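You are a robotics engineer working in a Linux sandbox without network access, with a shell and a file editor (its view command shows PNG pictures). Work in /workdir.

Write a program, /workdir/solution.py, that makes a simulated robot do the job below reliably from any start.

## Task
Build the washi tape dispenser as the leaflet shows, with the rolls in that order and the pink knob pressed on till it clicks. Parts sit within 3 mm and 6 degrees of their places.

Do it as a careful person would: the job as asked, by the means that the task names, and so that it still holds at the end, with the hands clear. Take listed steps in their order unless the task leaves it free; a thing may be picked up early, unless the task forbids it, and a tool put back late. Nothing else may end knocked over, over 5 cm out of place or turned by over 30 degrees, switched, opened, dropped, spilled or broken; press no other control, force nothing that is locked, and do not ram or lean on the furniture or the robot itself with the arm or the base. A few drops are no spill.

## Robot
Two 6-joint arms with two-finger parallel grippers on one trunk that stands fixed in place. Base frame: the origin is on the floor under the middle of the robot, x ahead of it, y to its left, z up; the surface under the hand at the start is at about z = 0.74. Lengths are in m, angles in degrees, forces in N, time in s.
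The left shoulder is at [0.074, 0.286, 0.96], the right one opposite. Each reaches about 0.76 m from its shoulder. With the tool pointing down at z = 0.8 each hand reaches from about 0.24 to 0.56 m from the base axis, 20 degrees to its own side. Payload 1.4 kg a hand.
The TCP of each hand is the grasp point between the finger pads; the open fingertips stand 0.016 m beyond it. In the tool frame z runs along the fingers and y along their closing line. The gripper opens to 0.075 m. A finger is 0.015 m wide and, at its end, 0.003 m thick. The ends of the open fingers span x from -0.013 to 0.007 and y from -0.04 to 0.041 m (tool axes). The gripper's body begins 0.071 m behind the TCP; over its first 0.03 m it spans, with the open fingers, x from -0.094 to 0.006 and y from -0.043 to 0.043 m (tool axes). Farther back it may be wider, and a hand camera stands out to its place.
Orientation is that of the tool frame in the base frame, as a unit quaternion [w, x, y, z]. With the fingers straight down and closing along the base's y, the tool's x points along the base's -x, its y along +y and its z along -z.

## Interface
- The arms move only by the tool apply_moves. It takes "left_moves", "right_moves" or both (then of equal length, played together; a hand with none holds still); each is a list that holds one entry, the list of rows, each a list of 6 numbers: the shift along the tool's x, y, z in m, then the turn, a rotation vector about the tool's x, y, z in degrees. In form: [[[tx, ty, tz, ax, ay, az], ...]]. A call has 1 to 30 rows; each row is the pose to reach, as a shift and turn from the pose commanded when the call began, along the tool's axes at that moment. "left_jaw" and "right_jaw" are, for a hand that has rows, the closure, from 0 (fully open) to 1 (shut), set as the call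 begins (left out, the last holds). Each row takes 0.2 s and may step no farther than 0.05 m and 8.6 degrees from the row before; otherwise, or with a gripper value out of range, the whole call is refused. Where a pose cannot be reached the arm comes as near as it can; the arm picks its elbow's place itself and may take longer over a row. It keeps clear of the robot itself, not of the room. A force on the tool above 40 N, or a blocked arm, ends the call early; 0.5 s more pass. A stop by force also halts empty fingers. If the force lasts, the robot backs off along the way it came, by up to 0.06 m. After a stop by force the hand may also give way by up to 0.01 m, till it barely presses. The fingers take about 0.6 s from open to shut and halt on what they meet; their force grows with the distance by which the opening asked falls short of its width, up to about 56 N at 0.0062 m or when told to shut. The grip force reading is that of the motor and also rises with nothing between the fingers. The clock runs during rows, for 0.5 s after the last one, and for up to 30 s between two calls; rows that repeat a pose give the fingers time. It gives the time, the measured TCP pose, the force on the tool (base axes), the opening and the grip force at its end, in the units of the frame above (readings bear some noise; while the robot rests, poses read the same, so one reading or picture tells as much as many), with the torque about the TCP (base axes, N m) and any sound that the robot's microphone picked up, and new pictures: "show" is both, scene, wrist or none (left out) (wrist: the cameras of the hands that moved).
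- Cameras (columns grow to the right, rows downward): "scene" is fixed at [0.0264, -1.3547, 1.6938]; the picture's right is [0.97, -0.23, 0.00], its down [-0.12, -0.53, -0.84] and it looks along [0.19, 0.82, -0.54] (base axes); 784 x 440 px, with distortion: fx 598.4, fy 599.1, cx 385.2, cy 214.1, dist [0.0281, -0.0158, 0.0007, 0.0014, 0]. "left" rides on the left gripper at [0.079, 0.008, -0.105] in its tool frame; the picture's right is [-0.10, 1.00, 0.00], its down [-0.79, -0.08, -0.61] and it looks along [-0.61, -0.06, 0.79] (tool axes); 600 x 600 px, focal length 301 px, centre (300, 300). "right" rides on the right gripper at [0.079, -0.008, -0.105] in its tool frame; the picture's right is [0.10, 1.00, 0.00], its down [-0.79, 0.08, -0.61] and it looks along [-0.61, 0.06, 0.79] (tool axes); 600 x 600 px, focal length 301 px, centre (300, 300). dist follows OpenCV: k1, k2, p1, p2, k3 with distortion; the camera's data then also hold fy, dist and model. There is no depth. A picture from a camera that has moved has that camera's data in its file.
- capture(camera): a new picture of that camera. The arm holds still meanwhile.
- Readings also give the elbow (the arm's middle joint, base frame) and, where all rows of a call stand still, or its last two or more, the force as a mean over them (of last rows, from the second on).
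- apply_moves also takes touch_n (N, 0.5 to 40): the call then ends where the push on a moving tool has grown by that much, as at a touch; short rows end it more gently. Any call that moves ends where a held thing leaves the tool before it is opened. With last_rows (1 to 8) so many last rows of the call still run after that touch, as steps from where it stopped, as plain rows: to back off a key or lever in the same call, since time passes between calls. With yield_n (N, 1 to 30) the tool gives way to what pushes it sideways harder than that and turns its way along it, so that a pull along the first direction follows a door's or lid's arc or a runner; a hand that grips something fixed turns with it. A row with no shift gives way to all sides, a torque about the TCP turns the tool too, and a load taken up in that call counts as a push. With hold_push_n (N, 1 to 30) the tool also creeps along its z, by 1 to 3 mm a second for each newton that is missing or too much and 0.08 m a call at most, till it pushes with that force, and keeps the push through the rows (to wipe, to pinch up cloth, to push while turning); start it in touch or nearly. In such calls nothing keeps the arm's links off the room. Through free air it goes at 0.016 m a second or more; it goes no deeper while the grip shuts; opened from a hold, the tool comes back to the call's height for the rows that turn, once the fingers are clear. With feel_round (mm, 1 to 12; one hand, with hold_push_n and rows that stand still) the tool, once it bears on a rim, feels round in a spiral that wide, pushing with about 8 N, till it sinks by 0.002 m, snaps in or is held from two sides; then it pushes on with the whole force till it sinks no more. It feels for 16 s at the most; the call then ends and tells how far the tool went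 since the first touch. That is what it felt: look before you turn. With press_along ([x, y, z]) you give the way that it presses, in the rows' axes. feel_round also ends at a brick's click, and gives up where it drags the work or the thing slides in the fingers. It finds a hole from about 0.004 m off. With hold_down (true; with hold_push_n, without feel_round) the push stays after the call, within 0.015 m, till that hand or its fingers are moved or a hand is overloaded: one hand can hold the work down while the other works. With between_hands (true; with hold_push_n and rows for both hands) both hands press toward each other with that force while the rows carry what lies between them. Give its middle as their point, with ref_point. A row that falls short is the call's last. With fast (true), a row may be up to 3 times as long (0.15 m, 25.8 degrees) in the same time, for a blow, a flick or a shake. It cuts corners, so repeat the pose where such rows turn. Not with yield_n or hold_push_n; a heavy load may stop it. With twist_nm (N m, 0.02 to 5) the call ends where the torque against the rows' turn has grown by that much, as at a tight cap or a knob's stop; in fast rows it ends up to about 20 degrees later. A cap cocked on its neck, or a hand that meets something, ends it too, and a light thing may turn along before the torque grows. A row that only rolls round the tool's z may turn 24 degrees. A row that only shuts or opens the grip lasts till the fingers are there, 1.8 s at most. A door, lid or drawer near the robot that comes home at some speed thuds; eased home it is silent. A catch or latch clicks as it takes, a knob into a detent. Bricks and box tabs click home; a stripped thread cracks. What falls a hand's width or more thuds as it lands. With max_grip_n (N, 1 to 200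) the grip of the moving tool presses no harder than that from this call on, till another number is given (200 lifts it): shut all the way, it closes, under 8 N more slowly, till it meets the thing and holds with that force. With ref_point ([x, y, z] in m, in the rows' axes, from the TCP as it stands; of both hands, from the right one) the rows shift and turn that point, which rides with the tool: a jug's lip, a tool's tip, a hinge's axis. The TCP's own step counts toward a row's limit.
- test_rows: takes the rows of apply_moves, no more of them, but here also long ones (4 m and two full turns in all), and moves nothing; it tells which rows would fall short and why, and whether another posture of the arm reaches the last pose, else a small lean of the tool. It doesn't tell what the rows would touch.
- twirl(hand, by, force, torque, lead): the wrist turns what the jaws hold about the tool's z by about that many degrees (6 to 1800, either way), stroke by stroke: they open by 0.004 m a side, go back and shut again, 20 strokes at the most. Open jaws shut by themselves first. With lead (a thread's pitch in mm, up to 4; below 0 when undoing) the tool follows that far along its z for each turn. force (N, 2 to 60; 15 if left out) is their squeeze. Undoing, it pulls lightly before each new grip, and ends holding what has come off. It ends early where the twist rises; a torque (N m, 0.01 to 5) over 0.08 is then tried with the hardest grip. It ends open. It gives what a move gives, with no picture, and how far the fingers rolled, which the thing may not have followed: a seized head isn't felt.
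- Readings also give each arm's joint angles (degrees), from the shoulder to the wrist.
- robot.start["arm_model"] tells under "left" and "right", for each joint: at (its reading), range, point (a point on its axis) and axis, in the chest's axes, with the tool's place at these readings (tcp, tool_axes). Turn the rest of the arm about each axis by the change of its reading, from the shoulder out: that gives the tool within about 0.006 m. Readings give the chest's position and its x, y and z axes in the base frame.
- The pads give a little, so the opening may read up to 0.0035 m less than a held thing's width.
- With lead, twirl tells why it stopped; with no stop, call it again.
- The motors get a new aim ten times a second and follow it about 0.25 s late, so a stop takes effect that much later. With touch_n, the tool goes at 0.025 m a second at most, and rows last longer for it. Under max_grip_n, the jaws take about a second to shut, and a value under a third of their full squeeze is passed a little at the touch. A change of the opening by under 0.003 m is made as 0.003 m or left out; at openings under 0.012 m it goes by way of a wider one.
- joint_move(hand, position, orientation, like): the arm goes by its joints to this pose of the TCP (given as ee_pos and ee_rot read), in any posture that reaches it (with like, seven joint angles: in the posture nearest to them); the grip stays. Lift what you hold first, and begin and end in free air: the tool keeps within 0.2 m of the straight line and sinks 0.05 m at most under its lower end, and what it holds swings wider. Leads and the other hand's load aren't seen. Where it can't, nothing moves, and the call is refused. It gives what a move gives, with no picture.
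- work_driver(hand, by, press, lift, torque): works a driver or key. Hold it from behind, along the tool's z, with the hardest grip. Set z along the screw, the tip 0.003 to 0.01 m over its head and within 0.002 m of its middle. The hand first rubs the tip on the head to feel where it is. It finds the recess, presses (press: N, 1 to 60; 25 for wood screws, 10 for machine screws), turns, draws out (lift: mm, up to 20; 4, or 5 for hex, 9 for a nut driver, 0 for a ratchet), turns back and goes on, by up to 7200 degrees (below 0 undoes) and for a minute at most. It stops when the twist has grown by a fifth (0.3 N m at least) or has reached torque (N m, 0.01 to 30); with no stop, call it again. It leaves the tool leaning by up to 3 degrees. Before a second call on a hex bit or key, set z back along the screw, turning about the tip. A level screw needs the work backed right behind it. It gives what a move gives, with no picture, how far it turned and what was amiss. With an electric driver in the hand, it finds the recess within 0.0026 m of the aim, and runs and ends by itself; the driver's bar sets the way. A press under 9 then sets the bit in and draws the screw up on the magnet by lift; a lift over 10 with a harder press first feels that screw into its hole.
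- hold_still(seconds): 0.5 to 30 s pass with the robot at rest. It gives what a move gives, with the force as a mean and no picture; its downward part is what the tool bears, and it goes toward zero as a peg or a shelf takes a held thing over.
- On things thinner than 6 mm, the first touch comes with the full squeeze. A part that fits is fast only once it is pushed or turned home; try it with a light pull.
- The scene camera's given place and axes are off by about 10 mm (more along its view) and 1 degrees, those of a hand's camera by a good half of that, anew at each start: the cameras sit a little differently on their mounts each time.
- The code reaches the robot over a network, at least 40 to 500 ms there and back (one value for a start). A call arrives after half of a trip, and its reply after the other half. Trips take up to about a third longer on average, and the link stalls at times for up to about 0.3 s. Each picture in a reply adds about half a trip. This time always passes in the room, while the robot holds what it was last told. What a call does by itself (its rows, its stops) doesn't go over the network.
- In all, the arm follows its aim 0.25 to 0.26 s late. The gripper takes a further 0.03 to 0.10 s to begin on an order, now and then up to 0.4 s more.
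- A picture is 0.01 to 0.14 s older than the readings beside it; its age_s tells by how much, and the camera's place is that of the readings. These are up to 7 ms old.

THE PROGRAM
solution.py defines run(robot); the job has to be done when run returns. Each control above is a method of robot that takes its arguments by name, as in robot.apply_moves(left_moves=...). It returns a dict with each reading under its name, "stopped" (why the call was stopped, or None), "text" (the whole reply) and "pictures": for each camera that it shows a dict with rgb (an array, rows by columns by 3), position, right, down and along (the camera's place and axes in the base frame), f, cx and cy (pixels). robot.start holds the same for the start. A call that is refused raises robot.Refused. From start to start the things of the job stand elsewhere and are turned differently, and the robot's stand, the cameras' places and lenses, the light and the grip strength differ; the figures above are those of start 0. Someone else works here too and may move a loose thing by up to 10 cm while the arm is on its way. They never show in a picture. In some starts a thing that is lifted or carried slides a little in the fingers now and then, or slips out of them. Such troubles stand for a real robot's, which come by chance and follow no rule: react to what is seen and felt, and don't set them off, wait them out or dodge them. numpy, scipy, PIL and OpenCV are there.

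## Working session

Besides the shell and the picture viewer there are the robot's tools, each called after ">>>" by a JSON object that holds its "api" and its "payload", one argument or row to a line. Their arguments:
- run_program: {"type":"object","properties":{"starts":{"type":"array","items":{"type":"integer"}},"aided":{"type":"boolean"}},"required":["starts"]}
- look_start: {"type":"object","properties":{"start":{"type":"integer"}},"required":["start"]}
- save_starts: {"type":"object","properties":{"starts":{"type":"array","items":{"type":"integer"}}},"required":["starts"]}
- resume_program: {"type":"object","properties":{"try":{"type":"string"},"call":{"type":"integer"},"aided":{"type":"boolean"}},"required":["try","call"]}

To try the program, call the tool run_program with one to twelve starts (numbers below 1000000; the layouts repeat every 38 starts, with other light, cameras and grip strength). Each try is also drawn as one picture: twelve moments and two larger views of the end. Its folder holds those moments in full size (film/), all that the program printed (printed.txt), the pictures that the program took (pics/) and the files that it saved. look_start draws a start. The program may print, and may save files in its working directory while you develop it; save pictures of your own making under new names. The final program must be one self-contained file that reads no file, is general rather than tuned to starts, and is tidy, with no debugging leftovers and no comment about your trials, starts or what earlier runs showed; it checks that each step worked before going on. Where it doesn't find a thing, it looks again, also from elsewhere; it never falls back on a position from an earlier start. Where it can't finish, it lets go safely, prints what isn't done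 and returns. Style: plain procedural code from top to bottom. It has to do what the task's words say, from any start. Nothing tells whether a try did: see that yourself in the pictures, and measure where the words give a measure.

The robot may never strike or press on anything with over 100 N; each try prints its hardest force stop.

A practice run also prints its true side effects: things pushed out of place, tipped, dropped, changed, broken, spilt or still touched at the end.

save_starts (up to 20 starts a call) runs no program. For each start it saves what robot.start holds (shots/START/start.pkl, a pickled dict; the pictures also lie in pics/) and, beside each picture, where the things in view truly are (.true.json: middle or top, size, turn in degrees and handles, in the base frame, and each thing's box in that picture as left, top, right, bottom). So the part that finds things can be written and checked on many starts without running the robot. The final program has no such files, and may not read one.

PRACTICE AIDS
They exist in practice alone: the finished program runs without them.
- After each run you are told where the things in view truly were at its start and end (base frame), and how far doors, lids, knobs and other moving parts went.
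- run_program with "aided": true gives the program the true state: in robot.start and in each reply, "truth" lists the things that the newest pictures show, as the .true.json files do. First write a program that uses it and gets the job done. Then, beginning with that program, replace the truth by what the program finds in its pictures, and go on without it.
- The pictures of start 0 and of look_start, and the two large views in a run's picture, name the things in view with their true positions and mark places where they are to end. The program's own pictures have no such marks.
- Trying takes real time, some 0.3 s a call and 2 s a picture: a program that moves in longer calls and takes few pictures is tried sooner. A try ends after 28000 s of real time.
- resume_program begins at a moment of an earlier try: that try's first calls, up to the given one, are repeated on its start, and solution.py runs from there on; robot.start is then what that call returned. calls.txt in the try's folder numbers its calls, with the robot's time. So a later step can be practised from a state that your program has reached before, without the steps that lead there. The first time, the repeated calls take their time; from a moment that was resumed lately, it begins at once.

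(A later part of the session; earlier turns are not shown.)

```bash
cd /workdir; cat src/a_math.py src/b_shapes.py src/c_parts.py src/z_debug.py
```

```text
"""Builds the washi tape dispenser: cheeks, rolls, dowel, knob and tear bar, in the leaflet's order."""
from itertools import product

import cv2
import numpy as np
from scipy.optimize import least_squares
from scipy.spatial import ConvexHull
from scipy.spatial.transform import Rotation

MM = 1e-3
DEG = np.pi / 180
HANDS = ("left", "right")
SIDE = {"left": 1, "right": -1}
OTHER = {"left": "right", "right": "left"}


# ---------------------------------------------------------------- poses (4 x 4, also in stacks)

def shift(x=0.0, y=0.0, z=0.0):
    x, y, z = np.broadcast_arrays(x, y, z)
    T = np.tile(np.eye(4), x.shape + (1, 1))
    T[..., :3, 3] = np.stack([x, y, z], -1)
    return T


def turn(axis, angle):
    i, j = (axis + 1) % 3, (axis + 2) % 3
    T = np.tile(np.eye(4), np.shape(angle) + (1, 1))
    T[..., i, i] = T[..., j, j] = np.cos(angle)
    T[..., j, i] = np.sin(angle)
    T[..., i, j] = -np.sin(angle)
    return T


def rx(degrees):
    return turn(0, np.asarray(degrees) * DEG)


def ry(degrees):
    return turn(1, np.asarray(degrees) * DEG)


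def rz(degrees):
    return turn(2, np.asarray(degrees) * DEG)


def inv(T):
    return np.linalg.inv(T)


def pose(x):
    """Pose from a shift and a rotation vector."""
    T = shift(*x[:3])
    T[:3, :3] = Rotation.from_rotvec(x[3:]).as_matrix()
    return T


def unpose(T):
    return np.concatenate([T[..., :3, 3], Rotation.from_matrix(T[..., :3, :3]).as_rotvec()], -1)


def carry(T, points):
    return points @ np.swapaxes(T[..., :3, :3], -1, -2) + T[..., None, :3, 3]


def products(A, B):
    """Every pose of A times every pose of B."""
    return (A.reshape(-1, 1, 4, 4) @ B.reshape(1, -1, 4, 4)).reshape(-1, 4, 4)


def distance(A, B):
    return np.linalg.norm((A - B)[..., :3, 3], axis=-1)


def about(centre, T):
    """The motion T made about the pose centre."""
    return centre @ T @ inv(centre)


def between(A, B, n):
    """n poses on the straight way from A to B, B being the last."""
    x = unpose(inv(A) @ B)
    return np.array([A @ pose(x * k / n) for k in range(1, n + 1)])


# ---------------------------------------------------------------- arms

UPPER_ARM, FOREARM, ELBOW_BEND = 0.264, 0.25224, 13.76 * DEG
SHOULDER_OUT, WRIST_LINK, TCP_FROM_WRIST = 0.02, 0.074, np.array([0.044, 0, 0.1663])
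LOW = np.array([-140, -88, 22, -88, -88, -118]) * DEG
HIGH = np.array([140, 118, 175, 88, 88, 118]) * DEG
DOWN = ry(180)

arms = {}


def links(q):
    """Elbow, forearm's end, wrist and tool for joint angles q, seen from the arm's foot."""
    q = np.moveaxis(q, -1, 0)
    elbow = turn(2, q[0]) @ shift(SHOULDER_OUT) @ turn(1, q[1]) @ shift(z=UPPER_ARM)
    forearm = elbow @ turn(1, q[2] - ELBOW_BEND) @ shift(z=FOREARM)
    wrist = forearm @ turn(1, q[3] + ELBOW_BEND) @ shift(z=WRIST_LINK) @ DOWN
    return elbow, forearm, wrist, wrist @ turn(0, q[4]) @ turn(2, q[5]) @ DOWN @ shift(*TCP_FROM_WRIST)


def angles(T):
    """Joint angles that put the tool at T, seen from the arm's foot."""
    w = T[..., :3, 3] - T[..., :3, :3] @ TCP_FROM_WRIST
    swing = np.arctan2(w[..., 1], w[..., 0])
    R = turn(2, -swing) @ T @ DOWN
    pitch = np.arctan2(R[..., 0, 2], R[..., 2, 2])
    out = np.hypot(w[..., 0], w[..., 1]) - SHOULDER_OUT + WRIST_LINK * np.sin(pitch)
    up = w[..., 2] + WRIST_LINK * np.cos(pitch)
    bend = np.arccos(np.clip((out**2 + up**2 - UPPER_ARM**2 - FOREARM**2) / (2 * UPPER_ARM * FOREARM), -1, 1))
    lift = np.arctan2(out, up) - np.arctan2(FOREARM * np.sin(bend), UPPER_ARM + FOREARM * np.cos(bend))
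    return np.stack([swing, lift, bend + ELBOW_BEND, pitch + np.pi - lift - bend - ELBOW_BEND,
                     np.arcsin(np.clip(-R[..., 1, 2], -1, 1)), np.arctan2(R[..., 1, 0], R[..., 1, 1])], -1)


# ---------------------------------------------------------------- shapes (given in mm, kept in m)

def hull(corners):
    """Convex shape: its faces as A p <= b, and its edges."""
    corners = np.array(corners, float) * MM
    found = ConvexHull(corners)
    planes, lines = found.equations, []
    for i, (triangle, neighbours) in enumerate(zip(found.simplices, found.neighbors)):
        for k, j in enumerate(neighbours):
            if j > i and planes[i, :3] @ planes[j, :3] < 0.999:
                lines.append(corners[np.delete(triangle, k)])
    planes = np.unique(planes.round(7), axis=0)
    middle = corners.mean(0)
    return dict(A=planes[:, :3], b=-planes[:, 3], lines=np.array(lines), rims=(), origin=np.zeros(3), corners=corners,
                middle=middle, radius=np.linalg.norm(corners - middle, axis=1).max())


def box(xs, ys, zs):
    return hull([(x, y, z) for x in xs for y in ys for z in zs])


def drum(radius, y0, y1, taper=0.0):
    """Cylinder about the y axis; its radius at y0 is less by the taper."""
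    rims = np.array([(radius - taper, y0), (radius, y1)])
    shape = hull([(r * np.cos(t), y, r * np.sin(t)) for t in np.arange(24) * 15 * DEG for r, y in rims])
    return dict(shape, lines=np.zeros((0, 2, 3)), rims=rims * MM, corners=shape["corners"][np.arange(48) % 4 < 2])


def solid(shape, colour, *holes):
    return dict(shape, colour=np.log(np.array(colour, float)), holes=holes, shaded=max(colour) > 55)


def moved(shape, by):
    return dict(shape, b=shape["b"] + shape["A"] @ by, holes=[moved(hole, by) for hole in shape.get("holes", ())],
                **{key: shape[key] + by for key in ("lines", "origin", "corners", "middle")})


def outline(solids, gap, eye=None):
    """Points along all edges and their directions; seen from an eye, the flanks of cylinders too."""
    lines, points, tangents = [], [], []
    for body in solids:
        for shape in (body, *body["holes"]):
            lines += list(shape["lines"])
            for r, y in shape["rims"]:
                t = np.linspace(0, 2 * np.pi, int(2 * np.pi * r / gap) + 4, endpoint=False)
                points.append(shape["origin"] + np.c_[r * np.cos(t), 0 * t + y, r * np.sin(t)])
                tangents.append(np.c_[-np.sin(t), 0 * t, np.cos(t)])
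        if eye is not None and len(body["rims"]):
            x, _, z = eye - body["origin"]
            for t in np.arctan2(z, x) + np.array([1, -1]) * np.arccos(min(1, body["rims"][1, 0] / np.hypot(x, z))):
                lines.append(body["origin"] + [[r * np.cos(t), y, r * np.sin(t)] for r, y in body["rims"]])
    for a, b in lines:
        length = np.linalg.norm(b - a)
        n = max(1, int(length / gap))
        points.append(a + np.outer(np.arange(n) + 0.5, b - a) / n)
        tangents.append(np.tile((b - a) / length, (n, 1)))
    return np.vstack(points), np.vstack(tangents)


def skin(solids, gap):
    """Points that stand for some solids in collision checks."""
    return np.vstack([outline(solids, gap)[0]] + [body["corners"] for body in solids])


def outside(shape, points):
    return (points @ shape["A"].T - shape["b"]).max(-1)


def passage(shape, eye, rays, grow=0.0):
    """Where rays enter and leave a convex shape, and by which faces."""
    slope = rays @ shape["A"].T
    slope[abs(slope) < 1e-9] = 1e-9
    t = (shape["b"] + grow - shape["A"] @ eye) / slope
    enter, leave = np.where(slope < 0, t, -np.inf), np.where(slope > 0, t, np.inf)
    return enter.max(1), leave.min(1), enter.argmax(1), leave.argmin(1)


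def cast(scene, eye, rays):
    """Depth, log colour and index of what rays meet in a scene, which is a list of (solids, pose)."""
    depth, owner = np.full(len(rays), np.inf), np.full(len(rays), -1)
    colour = np.tile(np.log(WOOD), (len(rays), 1))
    for index, (solids, T) in enumerate(scene):
        R = T[:3, :3]
        start, ways = R.T @ (eye - T[:3, 3]), rays @ R
        for body in solids:
            to = body["middle"] - start
            i = np.flatnonzero(to @ to - (ways @ to) ** 2 < body["radius"] ** 2)
            if not len(i):
                continue
            t, leave, face, _ = passage(body, start, ways[i])
            normal = body["A"][face]
            for hole in body["holes"]:
                t0, t1, _, face = passage(hole, start, ways[i], 1e-6)
                through = (t0 <= t) & (t < t1)
                t, normal = np.where(through, t1, t), np.where(through[:, None], -hole["A"][face], normal)
            hit = (t > 0) & (t < leave) & (t < depth[i])
            light = np.interp(normal[hit] @ R[2], [-1, 0, 1], [0.35, 0.48, 1]) if body["shaded"] else 1
            depth[i[hit]], owner[i[hit]] = t[hit], index
            colour[i[hit]] = body["colour"] + np.log(light)[..., None]
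    return depth, colour, owner


# ---------------------------------------------------------------- the hand and the room

WALNUT, WOOD, SLATE = (115, 80, 62), (178, 142, 98), (73, 82, 96)
WHITE, PAPER, BLACK = (195, 184, 174), (230, 220, 205), (30, 30, 30)
FULL_OPENING = 0.075

FINGER_CUTS = [[(-6.8, 0.1, 16), (4.7, 0.1, 16), (5.3, 2.7, 16), (-6.8, 2.7, 16)],
               [(-29.9, 0.7, -11), (5.0, 0.1, -11), (5.3, 7.5, -11), (-29.9, 5, -11)],
               [(-46.6, 2.1, -29), (5.2, 0.1, -45), (5.5, 21.5, -45), (-46.6, 12, -29)],
               [(-95, 2, -52), (-95, 2, -64), (5.2, 0.1, -64), (5.5, 26, -64), (-95, 22, -64)]]
FINGERS = {s: [solid(hull(np.array(a + b) * [1, s, 1]), BLACK) for a, b in zip(FINGER_CUTS, FINGER_CUTS[1:])]
           for s in (1, -1)}
PALM = [solid(box((-95, 9), (-46, 46), (-101, -63)), BLACK), solid(box((-74, -14), (-30, 30), (-196, -101)), BLACK),
        solid(box((0, 70), (-14, 14), (-112, -92)), BLACK), solid(box((68, 94), (-20, 20), (-126, -100)), BLACK)]
WRIST = [solid(box((-90, 40), (-32, 32), (-32, 105)), BLACK)]
ARM_LINK = [solid(box((-70, 30), (-32, 32), (-270, 30)), WHITE)]
FINGER_SKIN = {s: np.vstack([skin(FINGERS[s][:2], 7 * MM), skin(FINGERS[s][2:], 20 * MM)]) for s in (1, -1)}
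PALM_SKIN, WRIST_SKIN, LINK_SKIN = skin(PALM, 20 * MM), skin(WRIST, 35 * MM), skin(ARM_LINK, 50 * MM)

PLATFORM = [solid(box((-100, 158), (-430, 430), (-200, -85)), BLACK)]
TABLE = [solid(box((-450, 600), (-800, 800), (-100, -10)), WOOD)]
BOARD = [solid(box((-211, 119), (-400, 400), (-10, -4)), SLATE)]
LEAFLET = [solid(hull([(x, y, z) for y in (-210, 210) for x, z in ((0, 0), (134, 265), (135, 265), (1, 0))]), PAPER)]
LEAFLET_ROOM = [solid(hull([(x, y, z) for y in (-230, 230) for x, z in ((-8, 0), (130, 275), (200, 275), (200, 0))]), PAPER)]
BOARD_TOP, BOARD_THICKNESS = 0.746, 6 * MM


def hand_scene(tool, width):
    return [(FINGERS[s], tool @ shift(y=s * width / 2)) for s in (1, -1)] + [(PALM, tool)]


def hand_skin(width):
    return np.vstack([FINGER_SKIN[s] + [0, s * width / 2, 0] for s in (1, -1)] + [PALM_SKIN])


# ---------------------------------------------------------------- the parts
# Each has its own frame, with the axes that it has in the finished dispenser: x ahead, y left, z up.

ROLL_COLOURS = dict(red=(150, 41, 38), orange=(190, 95, 39), yellow=(186, 152, 44),
                    green=(60, 109, 53), blue=(60, 97, 152), purple=(92, 54, 117))
PINK = (180, 71, 113)
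AXLE_X, AXLE_Z, POCKET_PITCH, CHEEK_Y, SLOT_X, FLOOR_Z = 14.1 * MM, 38.4 * MM, 21 * MM, 73 * MM, -33.05 * MM, 3.8 * MM
SPINS = ry(np.arange(0, 360, 15))
UP = (0, 0, 0.035)


def grasp(frame, width, depth, cost, final=True):
    """Tool pose with the fingertips reaching depth past the frame's origin. Only a final grasp suits the part's goal."""
    return dict(tool=frame @ shift(0.5 * MM, 0, (depth - 16) * MM), width=width * MM, cost=cost, final=final)


def grasps_across(diameter, tip_y, tilts, final=()):
    """Grasps of a drum across its diameter from its -y end; the lowest fingertip corner stays short of tip_y."""
    found = []
    for tilt in tilts:
        corner = 3 * np.cos(tilt * DEG) + 6 * abs(np.sin(tilt * DEG))
        frame = shift(y=(tip_y - corner) * MM) @ rx(-90) @ ry(-tilt)
        found.append(grasp(frame, diameter, 3, abs(tilt - 10) / 60, tilt in final))
    return found


def spare(holds, T, cost, **changes):
    """The same grasps elsewhere on the part, for bringing it into a better position."""
    return [dict(hold, tool=T @ hold["tool"], cost=cost, final=False, **changes) for hold in holds]


def kind(solids, colour, rests, leans=(), **more):
    """All that is known of a kind of part.

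    rests: the poses and yaws in which it may lie about. leans: its turns when it has fallen against something.
    stands: how it may be set down for a new grasp. approach: where it comes to its goal from.
    tenon: the axis along its foot, half the foot's length, the foot's z, its depth and its tilt at entry.
    """
    points = skin(solids, 8 * MM)
    inner = np.random.default_rng(0).uniform(points.min(0), points.max(0), (3000, 3))
    within = [np.all([outside(body, inner) < -1.2 * MM] + [outside(hole, inner) > 2 * MM for hole in body["holes"]], 0)
              for body in solids]
    yaws = np.arange(0, 360, 30 if np.ptp(points) < 0.08 else 6)
    leans = [(shift(z=-carry(T, points)[:, 2].min()) @ T, yaws) for T in leans]
    return dict(solids=solids, colour=colour, rests=rests, leans=leans, skin=points, inner=inner[np.any(within, 0)][:240],
                hollow=colour in ROLL_COLOURS.values(), approach=UP, hands=HANDS) | more


BASE = kind(
    [solid(box((-50, 50), (-92, 92), (0, 15.8)), WALNUT, box((-40.4, -25.7), (-65.4, 65.4), (3.8, 15.8)),
           *[box((-1.3, 29.5), (y - 5.35, y + 5.35), (3.8, 15.8)) for y in (-73, 73)])]
    + [solid(box(xs, (-64.8, 64.8), (15.8, 25)), WALNUT) for xs in ((-11.7, -5.7), (33.9, 39.9))]
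    + [solid(box((-5.7, 33.9), (y - 2, y + 2), (15.8, 27.3)), WALNUT) for y in range(-63, 64, 21)],
    WALNUT, [])

CHEEK = kind(
    [solid(box((-26, 26), (-5, 5), (-22.5, 19.5)), WOOD, drum(10.5, -5, 5)),
     solid(box((-15, 15), (-5, 5), (-33.5, -22.5)), WOOD)],
    WOOD, [(shift(z=34 * MM), range(0, 180, 10)), (shift(z=5 * MM) @ rx(90), range(0, 360, 15))],
    leans=[*rx([30, 65, 115, 150, 180]), *ry([-25, 25]) @ rx(90), ry(90)],
    symmetries=rz([0, 180]), squeeze=45, tenon=(0, 15 * MM, -33.5 * MM, 11 * MM, 9),
    grasps=[grasp(shift(x=-12 * MM * np.sin(t * DEG), z=10 * MM) @ ry(-t) @ DOWN, 10, 8, abs(t - 20) / 60) for t in (-15, 0, 12, 22, 32, 40, 46, 52)]
    + [grasp(shift(y=-2 * s * MM, z=-4 * MM) @ rx(-90 * s) @ rz(90) @ ry(-t), 52, 3 - abs(t) / 12, 1, False)
       for s in (1, -1) for t in (-35, 0, 30, 45, 54)]
    + [grasp(ry(t) @ shift(z=18 * MM) @ DOWN, 10, 5, 2, False) for t in (-135, -90, -45, 45, 90, 135, 180)],
    stands=[(shift(z=5 * MM) @ rx(90), range(0, 360, 45)), (shift(z=33.5 * MM), range(0, 180, 30))])

ROLLS = {name: kind(
    [solid(drum(22.5, -7.5, 7.5), colour, drum(16.1, -7.5, 7.5)), solid(drum(16.1, -7.5, 7.5), WHITE, drum(14.4, -7.5, 7.5))],
    colour, [(shift(z=7.5 * MM) @ rx(-90), [0]), (shift(z=22.5 * MM), range(0, 180, 15))], leans=rx([-70, -45, -20]),
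    symmetries=products(SPINS, rz([0, 180])), squeeze=20, tenon=(0, 0, -22.5 * MM, 11.5 * MM, 0),
    grasps=grasps_across(45, 4.5, (-35, -15, 0, 15, 30, 40, 45, 50, 54)) + [grasp(shift(z=22.5 * MM) @ DOWN, 15, 9, 0)]
    + spare(grasps_across(45, 3, (-30, 0, 25, 40)), shift(z=18.5 * MM), 3, width=11 * MM)
    + spare(grasps_across(45, 6, (75, 90, 110)), shift(), 1),
    stands=[(shift(z=7.5 * MM) @ rx(-90), [0]), (shift(z=22.5 * MM), range(0, 180, 30))])
    for name, colour in ROLL_COLOURS.items()}

DOWEL = kind(
    [solid(drum(13.6, 75, 92.5, -0.7), 0.6 * np.array(WOOD))]
    + [solid(drum(*size), WOOD) for size in ((9.5, -77, 75), (9.5, -81.3, -77, 1.8), (4.2, -90.5, -81.3), (4.2, -92.5, -90.5, 0.9))],
    WOOD, [(shift(z=21 * MM), range(0, 360, 4)), (shift(z=12 * MM) @ rx(1.5), range(0, 360, 4))], leans=rx([-22, -10, 10, 22]),
    symmetries=SPINS, squeeze=56, approach=(0, 0.18, 0), hands=["left"],
    grasps=[grasp(shift(y=y * MM) @ rx(-t) @ rz(-90) @ DOWN, 28.6, 5, abs(t - 33) / 10) for t, y in ((25, 91), (33, 89), (42, 88))]
    + [grasp(shift(y=y * MM) @ rx(-t) @ rz(-90) @ DOWN, 19, 5, 2, False) for y in (-45, 0, 45) for t in (-25, 0, 35)],
    stands=[(shift(z=12 * MM) @ rx(1.5), range(0, 360, 45))])

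KNOB_GRASPS = grasps_across(28.5, 5, (-35, -15, 0, 15, 30, 40, 45, 50, 54), (40, 45, 50, 54))
KNOB = kind(
    [solid(drum(14.25, -8.75, 8.75), PINK)],
    PINK, [(shift(z=8.75 * MM) @ rx(-90), [0]), (shift(z=14.25 * MM), range(0, 180, 15))], leans=rx([-65, -30]),
    symmetries=SPINS, squeeze=56, approach=(0, -0.03, 0), hands=["right"],
    grasps=KNOB_GRASPS + spare(KNOB_GRASPS[::2], rz(180), 0.5) + spare(grasps_across(28.5, 6, (90,)), shift(), 0.5),
    stands=[(shift(z=8.75 * MM) @ rx(-90), [0]), (shift(z=14.25 * MM), range(0, 360, 30))])

BAR_BODY = solid(box((-7, 7), (-65, 65), (-14, 14)), WHITE)
BAR_RIDGE = hull([(x, y, z) for y in (-65, 65) for x, z in ((-2.9, 14), (2.9, 14), (0, 19.5))])
LYING_BAR = [BAR_BODY, solid(BAR_RIDGE, 0.75 * np.array(WHITE))]
BAR = kind(
    [BAR_BODY, dict(solid(BAR_RIDGE, WHITE), shaded=False)],
    WHITE, [(shift(z=14 * MM), range(0, 180, 5)), (shift(z=7 * MM) @ ry(90), range(0, 360, 5))],
    leans=[ry(50), ry(130), rx(13), rx(90), *rx([-13, 13]) @ ry(90)],
    symmetries=rz([0, 180]), squeeze=45, tenon=(1, 65 * MM, -14 * MM, 12 * MM, 4),
    grasps=[grasp(shift(y=y * MM, z=9 * MM) @ rx(-t) @ rz(-90) @ DOWN, 14, 5, abs(y) / 50 + abs(t) / 60)
            for y in (-55, -30, 0, 30, 55) for t in (-30, -15, 0, 15, 30, 45, 50, 55)]
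    + [grasp(shift(-1 * MM, y * MM, 2.7 * MM) @ ry(90) @ rz(90 * s) @ ry(-t), 33.5, 5, 1, False)
       for y in (0, -40, 40) for s in (1, -1) for t in (-30, -15, 0, 20, 40)],
    stands=[(shift(z=14 * MM), range(0, 180, 30)), (shift(z=7 * MM) @ ry(90), range(0, 360, 60)), (shift(z=65 * MM) @ rx(90), range(0, 360, 45))])

GOALS = {"left cheek": shift(AXLE_X, CHEEK_Y, AXLE_Z), "right cheek": shift(AXLE_X, -CHEEK_Y, AXLE_Z),
         **{name: shift(AXLE_X, (2.5 - k) * POCKET_PITCH, AXLE_Z) for k, name in enumerate(ROLLS)},
         "dowel": shift(AXLE_X, 3 * MM, AXLE_Z), "knob": shift(AXLE_X, -87.1 * MM, AXLE_Z), "bar": shift(SLOT_X, 0, 17.8 * MM)}

AXLE_WAY = [solid(box((-12, 40), (-150, 310), (20, 80)), BLACK)]
KNOB_ROOM = AXLE_WAY + [solid(box((-55, 70), (-275, -92), (20, 80)), BLACK)]
HAND_ROOM = KNOB_ROOM + [solid(box((-160, 120), (-150, 150), (0, 80)), BLACK)]
CHEEK_HOLDER = [solid(box((-30, 30), (-15, 15), (-34.5, -22.5)), (60, 68, 80))]
BUMP = [solid(box((-25, 25), (-25, 25), (0, 8)), SLATE)]
DOWEL_RESTS = [solid(box((-16, 16), (y - 6, y + 6), (-21, -6)), (50, 56, 66)) for y in (-50, 50)]


# DEBUG
import pickle, time, os
np.set_printoptions(precision=2, suppress=True, linewidth=200)
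DBG = dict(n=0, f=None, t0=time.time(), clock=0, calls=0, truth={})
def log(*a):
    if DBG['f'] is None: DBG['f'] = open('log.txt', 'w', buffering=1)
    print(f"[{DBG['calls']} {DBG['clock']:.0f}s {time.time()-DBG['t0']:.0f}r]", *[round(float(x), 2) if isinstance(x, (float, np.floating)) else x for x in a], file=DBG['f'])
def log_reply(hand, reply):
    DBG['clock'] = reply['clock']
    extra = [l for l in reply['text'].split('\n') if not l.startswith(('left_', 'right_', 'chest', 'clock', 'left joints allow', 'right joints allow', 'stops so far'))]
    if extra: log('TEXT', hand, extra)
    a = arms[hand]
    with open('moves.txt', 'a') as f: print(DBG['calls'], hand, *np.r_[a['motors'] / DEG, (a['aim'] - a['motors']) / DEG, a['force'], reply[hand + '_torque'], tool(hand)[:3, 3] / MM, a['width'] / MM, reply[hand + '_grasp_force']].round(2), file=f)
def log_view(view):
    view['n'] = DBG['n']; DBG['n'] += 1
    log('VIEW', view['n'], view['hand'])
    cv2.imwrite(f"v{view['n']:03d}.jpg", view['image'][::-1, ::-1, ::-1].clip(0, 255).astype(np.uint8), [1, 95])
    state = dict(view={k: v for k, v in view.items() if k != 'image'}, things={n: {k: v for k, v in t.items() if k != 'kind'} for n, t in things.items()},
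                 arms={h: {k: v for k, v in a.items() if k != 'views'} for h, a in arms.items()}, fixtures=[([k for k, v in globals().items() if v is s][0], T) for s, T in fixtures], calls=DBG['calls'])
    pickle.dump(state, open(f"v{view['n']:03d}.pkl", 'wb'))
    return view
def log_fit(view, T, points, good):
    if 'n' not in view: return
    with open(f"v{view['n']:03d}.fit", 'ab') as f: pickle.dump((pixels(view, carry(inv(view['camera']) @ T, points)), good), f)
def dp(T): return unpose(T) / ([MM] * 3 + [DEG] * 3)
def dump_state():
    pickle.dump(dict(things={n: {k: v for k, v in t.items() if k != 'kind'} for n, t in things.items()}, arms={h: {k: v for k, v in a.items() if k != 'views'} for h, a in arms.items()},
                fixtures=[([k for k, v in globals().items() if v is s][0], T) for s, T in fixtures]), open(f"state{DBG['calls']:03d}.pkl", 'wb'))
    log('STATE', DBG['calls'])
class Counting:
    def __init__(s, r): s.r = r; s.start = r.start; s.Refused = r.Refused
    def __getattr__(s, k):
        f = getattr(s.r, k)
        def g(*a, **b):
            DBG['calls'] += 1
            return f(*a, **b)
        return g
```

```bash
cd /workdir; cat src/d_world.py
```

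```text
# ---------------------------------------------------------------- what is known of the room

things = {}    # name: its kind, what it is on (a hand, the base or None for the table) and its pose there
fixtures = []  # (solids, pose) of all that stays where it is
sounds = []    # what the microphone has picked up


def tool_at(hand, q):
    """Where the tool truly is at the joint angles q."""
    arm = arms[hand]
    return arm["true_foot"] @ links(q + arm["offsets"])[3]


def angles_for(hand, T):
    arm = arms[hand]
    return angles(inv(arm["true_foot"]) @ T) - arm["offsets"]


def tool(hand):
    return tool_at(hand, arms[hand]["q"])


def leeway(hand, q):
    """Degrees to the nearest joint limit; below zero where the pose is out of reach."""
    stretched = q[..., 2] + arms[hand]["offsets"][2] - LOW[2]
    return np.minimum(np.minimum(q - LOW, HIGH - q).min(-1), stretched) / DEG


def frame_of(holder):
    return np.eye(4) if holder is None else things["base"]["pose"] if holder == "base" else tool(holder)


def where(name):
    thing = things[name]
    return frame_of(thing["on"]) @ thing["pose"]


def record(name, T, on=None):
    things[name].update(on=on, pose=inv(frame_of(on)) @ T)


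def held_by(hand):
    return next((name for name, thing in things.items() if thing["on"] == hand), None)


def lose(name):
    things[name].update(last=where(name), on=None, pose=None)


def arm_scene(hand, q, width):
    arm = arms[hand]
    elbow, forearm, wrist, T = [arm["true_foot"] @ link for link in links(q + arm["offsets"])]
    return hand_scene(T, width) + [(WRIST, wrist), (ARM_LINK, forearm), (ARM_LINK, elbow)]


def room(*without):
    """The scene without the arms and without the named things."""
    return fixtures + [(thing["kind"]["solids"], where(name)) for name, thing in things.items()
                       if name not in without and thing["pose"] is not None]


def obstacles(hand, *without):
    """All that this arm has to keep clear of."""
    other = arms[OTHER[hand]]
    return room(*without, held_by(hand)) + arm_scene(OTHER[hand], other["q"], other["width"])


def clearance(points, scene, enough=0.04):
    """How near each set of points (..., n, 3) comes to the scene."""
    flat = points.reshape(-1, 3)
    gap = np.full(len(flat), enough)
    low, high = flat.min(0), flat.max(0)
    for solids, T in scene:
        for body in solids:
            corners = carry(T, body["corners"])
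            a, b = corners.min(0) - enough, corners.max(0) + enough
            if (a < high).all() and (b > low).all():
                i = np.flatnonzero(((flat > a) & (flat < b)).all(1))
                gap[i] = np.minimum(gap[i], outside(body, (flat[i] - T[:3, 3]) @ T[:3, :3]))
    return gap.reshape(points.shape[:-1])


def hand_clearance(tools, width, scene):
    """The hand's least gap to the scene, less an allowance that grows with the distance from the fingertips."""
    points = hand_skin(width)
    allowance = 0.06 * np.hypot(points[:, 0], points[:, 2] - 0.016)
    return (clearance(carry(tools, points), scene) - allowance).min(-1)


def arm_clearance(hand, q, width, scene, load=None):
    """The same for the whole arm at the joint angles q, with the points of what it holds."""
    arm = arms[hand]
    _, forearm, wrist, tools = [arm["true_foot"] @ link for link in links(q + arm["offsets"])]
    points = np.concatenate([carry(wrist, WRIST_SKIN), carry(forearm, LINK_SKIN)], -2)
    gap = np.minimum(hand_clearance(tools, width, scene), clearance(points, scene).min(-1) - 0.01)
    return gap if load is None else np.minimum(gap, clearance(carry(tools, load), scene).min(-1))


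def load_of(hand):
    held = things.get(held_by(hand))
    return held and carry(held["pose"], held["kind"]["skin"])


# ---------------------------------------------------------------- moving

FRICTION = np.array([0.29, 0.40, 0.25, 0.28, 0.22, 0.22]) * DEG  # by so much a joint trails its aim
STIFFNESS = np.array([75, 75, 75, 14, 12, 10])  # N m per radian
BACKLASH = np.array([0.12, 0, 0, 0, 0, 0]) * DEG


class Failed(Exception):
    """A step did not work."""


def read_pose(reply, hand):
    w, x, y, z = reply[hand + "_ee_rot"]
    T = shift(*reply[hand + "_ee_pos"])
    T[:3, :3] = Rotation.from_quat([x, y, z, w]).as_matrix()
    return T


def read_camera(picture):
    T = shift(*picture["position"])
    T[:3, :3] = Rotation.from_matrix(np.c_[picture["right"], picture["down"], picture["along"]]).as_matrix()
    return T


def note(reply):
    """Takes in the readings of a reply. A picture's data give the tool's turn with more digits."""
    sounds.append(str(reply.get("heard", "")))
    for hand, arm in arms.items():
        T = read_pose(reply, hand)
        if hand in reply["pictures"]:
            T[:3, :3] = read_camera(reply["pictures"][hand])[:3, :3] @ arm["given_mount"][:3, :3].T
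        arm["motors"] = angles(inv(arm["foot"]) @ T)
        arm["q"] = np.clip(arm["q"], arm["motors"] - BACKLASH, arm["motors"] + BACKLASH)
        arm["width"] = reply[hand + "_gripper_width"]
        arm["squeeze"] = reply[hand + "_grasp_force"]
        arm["force"] = np.array(reply[hand + "_contact_force"])


def take_aim(robot, hand):
    """Commands the arm to be where it is, so that the commanded pose is known."""
    arm = arms[hand]
    T = arm["foot"] @ links(arm["motors"])[3]
    x, y, z, w = Rotation.from_matrix(T[:3, :3]).as_quat().tolist()
    arm["aim"] = arm["motors"]
    try:
        note(robot.joint_move(hand=hand, position=T[:3, 3].tolist(), orientation=[w, x, y, z]))
    except robot.Refused:
        pass


def rows_to(hand, aims):
    """The rows that take the arm's aim to these joint angles."""
    return [(unpose(inv(links(arms[hand]["aim"])[3]) @ links(aims)[3]) / ([1] * 3 + [DEG] * 3)).tolist()]


def send(robot, hand, aims, pace=1.0, rest=1, **options):
    """Sends the arm's aim through these joint angles, the slower the straighter its elbow is. Returns the last reply."""
    arm = arms[hand]
    pace = min(pace, 0.4) if held_by(hand) else pace
    way = [arm["aim"]]
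    for aim in aims:
        bend = min(aim[2], way[-1][2]) - ELBOW_BEND
        stride, swing = 0.046 * pace, 8 * DEG * min(1, 2 * pace, max(0.3, bend / (45 * DEG)))
        for n in range(1, 200):
            steps = np.linspace(way[-1], aim, n + 1)
            poses = links(steps)[3]
            moves = unpose(inv(poses[:-1]) @ poses[1:]) / ([stride] * 3 + [swing] * 3)
            if max(np.linalg.norm(moves.reshape(-1, 3), axis=1).max(), abs(aim - way[-1]).max() / n / swing) <= 1:
                break
        way += list(steps[1:])
    way = np.array(way[1:] + way[-1:] * rest)
    for first in range(0, len(way), 30):
        part = way[first:first + 30]
        reply = robot.apply_moves(**{hand + "_moves": rows_to(hand, part)}, **options)
        arm["aim"] = part[-1]
        note(reply)
        log_reply(hand, reply)
        if reply["stopped"]:
            arm["aim"] = arm["motors"]
        if "out of reach" in reply["text"]:
            take_aim(robot, hand)
            raise Failed("out of reach")
        name = held_by(hand)
        if name and (arm["width"] < things[name]["width"] - 5 * MM or "left the tool" in str(reply["stopped"])):
            lose(name)
            raise Failed(f"the {name} slipped out of the fingers")
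        if reply["stopped"]:
            break
    return reply


def follow(robot, hand, path, **options):
    """Moves the joints along a path, aiming ahead by what their friction holds back."""
    arm = arms[hand]
    q, lead, aims = arm["q"], np.clip(arm["aim"] - arm["q"], -2 * FRICTION, 2 * FRICTION), []
    for target in path:
        way = np.sign(target - q) * (abs(target - q) > 0.03 * DEG)
        sticking = np.maximum(way * lead - FRICTION, 0) * np.exp(-abs(target - q) / (0.7 * DEG))
        lead = np.where(way == 0, lead, way * (FRICTION + sticking))
        aims.append(target + lead)
        q = target
    return send(robot, hand, aims, **options)


def slide(robot, hand, T, **options):
    """Moves the tool in a straight line."""
    start = tool(hand)
    x = unpose(inv(start) @ T)
    path = angles_for(hand, between(start, T, int(np.linalg.norm(x[:3]) / 0.02 + np.linalg.norm(x[3:]) / 0.1) + 1))
    if leeway(hand, path).min() < min(-3, leeway(hand, arms[hand]["q"]) - 1):
        raise Failed("out of reach")
    return follow(robot, hand, path, **options)


def settle(robot, hand, T, within=0.7 * MM, tries=4):
    """Nudges the tool till the readings show it at T."""
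    for _ in range(tries):
        if distance(tool(hand), T) < within:
            return
        slide(robot, hand, T)


def set_jaw(robot, hand, width, force=None):
    """Opens the fingers to a width; with a force, shuts them on what is between them."""
    options = {hand + "_jaw": float(np.clip(1 - width / FULL_OPENING, 0, 1)), "max_grip_n": force or 200}
    return send(robot, hand, [arms[hand]["aim"]], rest=5 if force else 1, **options)


def route(hand, goal):
    """Joint angles to pass through on a clear way to the joint angles goal."""
    arm = arms[hand]
    start, scene, load = arm["q"], obstacles(hand), load_of(hand)
    ends = np.array([start, goal])
    end_gaps = arm_clearance(hand, ends, arm["width"], scene, load)
    tools = tool_at(hand, ends)
    raised = [angles_for(hand, shift(z=up) @ tools) for up in (0.03, 0.07, 0.12)]
    backed = [angles_for(hand, tools @ shift(z=-back)) for back in (0.04, 0.09)]
    ways = [[]] + [[(q[0] + q[1]) / 2] for q in raised] + [list(q) for q in raised + backed]
    ways += [[a[0], b[1]] for a in raised + backed for b in raised + backed if a is not b]
    for tuck in (0.2, 0.5, 1):
        ways += [[q[0], *q + tuck * (arm["park"] - q) * [0, 1, 1, 1, 0, 0], q[1]] for q in [ends] + raised + backed]
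    best_gap, best = -1, None
    for way in ways:
        stops = np.array([start, *way, goal])
        if way and leeway(hand, stops[1:-1]).min() < 0:
            continue
        q = np.vstack([np.linspace(a, b, int(abs(b - a).max() / (2.5 * DEG)) + 3) for a, b in zip(stops, stops[1:])])
        away = np.linalg.norm(tool_at(hand, q)[:, None, :3, 3] - tools[:, :3, 3], axis=2)
        wanted = np.minimum(0.018, (end_gaps - MM + 0.15 * away).min(1))
        gap = (arm_clearance(hand, q, arm["width"], scene, load) - wanted).min()
        if gap > best_gap:
            best_gap, best = gap, stops[1:]
        if gap >= 0:
            break
    if best_gap < -0.008:
        raise Failed("no clear way")
    return best


def travel(robot, hand, T):
    """Takes the tool to T, clear of all that is known."""
    goal = angles_for(hand, T)
    if leeway(hand, goal) < -1:
        raise Failed("out of reach")
    reply = follow(robot, hand, np.repeat(route(hand, goal), 2, axis=0), rest=0)
    if not reply["stopped"] and abs(arms[hand]["motors"] - goal).max() > DEG:
        reply = send(robot, hand, [arms[hand]["aim"]])
    if reply["stopped"]:
        raise Failed("stopped on the way: " + reply["stopped"])
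    if distance(tool(hand), T) > 0.018:
        take_aim(robot, hand)
        raise Failed("the arm fell short")


def come_down(robot, hand, T):
    """Takes the tool to T, the last part of the way straight down."""
    above = shift(z=[0.03, 0.02, 0.01, 0]) @ T
    travel(robot, hand, above[np.argmax(leeway(hand, angles_for(hand, above)) > 0)])
    slide(robot, hand, T)


def park(robot, hand):
    if abs(arms[hand]["q"] - arms[hand]["park"]).max() > 3 * DEG:
        travel(robot, hand, tool_at(hand, arms[hand]["park"]))
```

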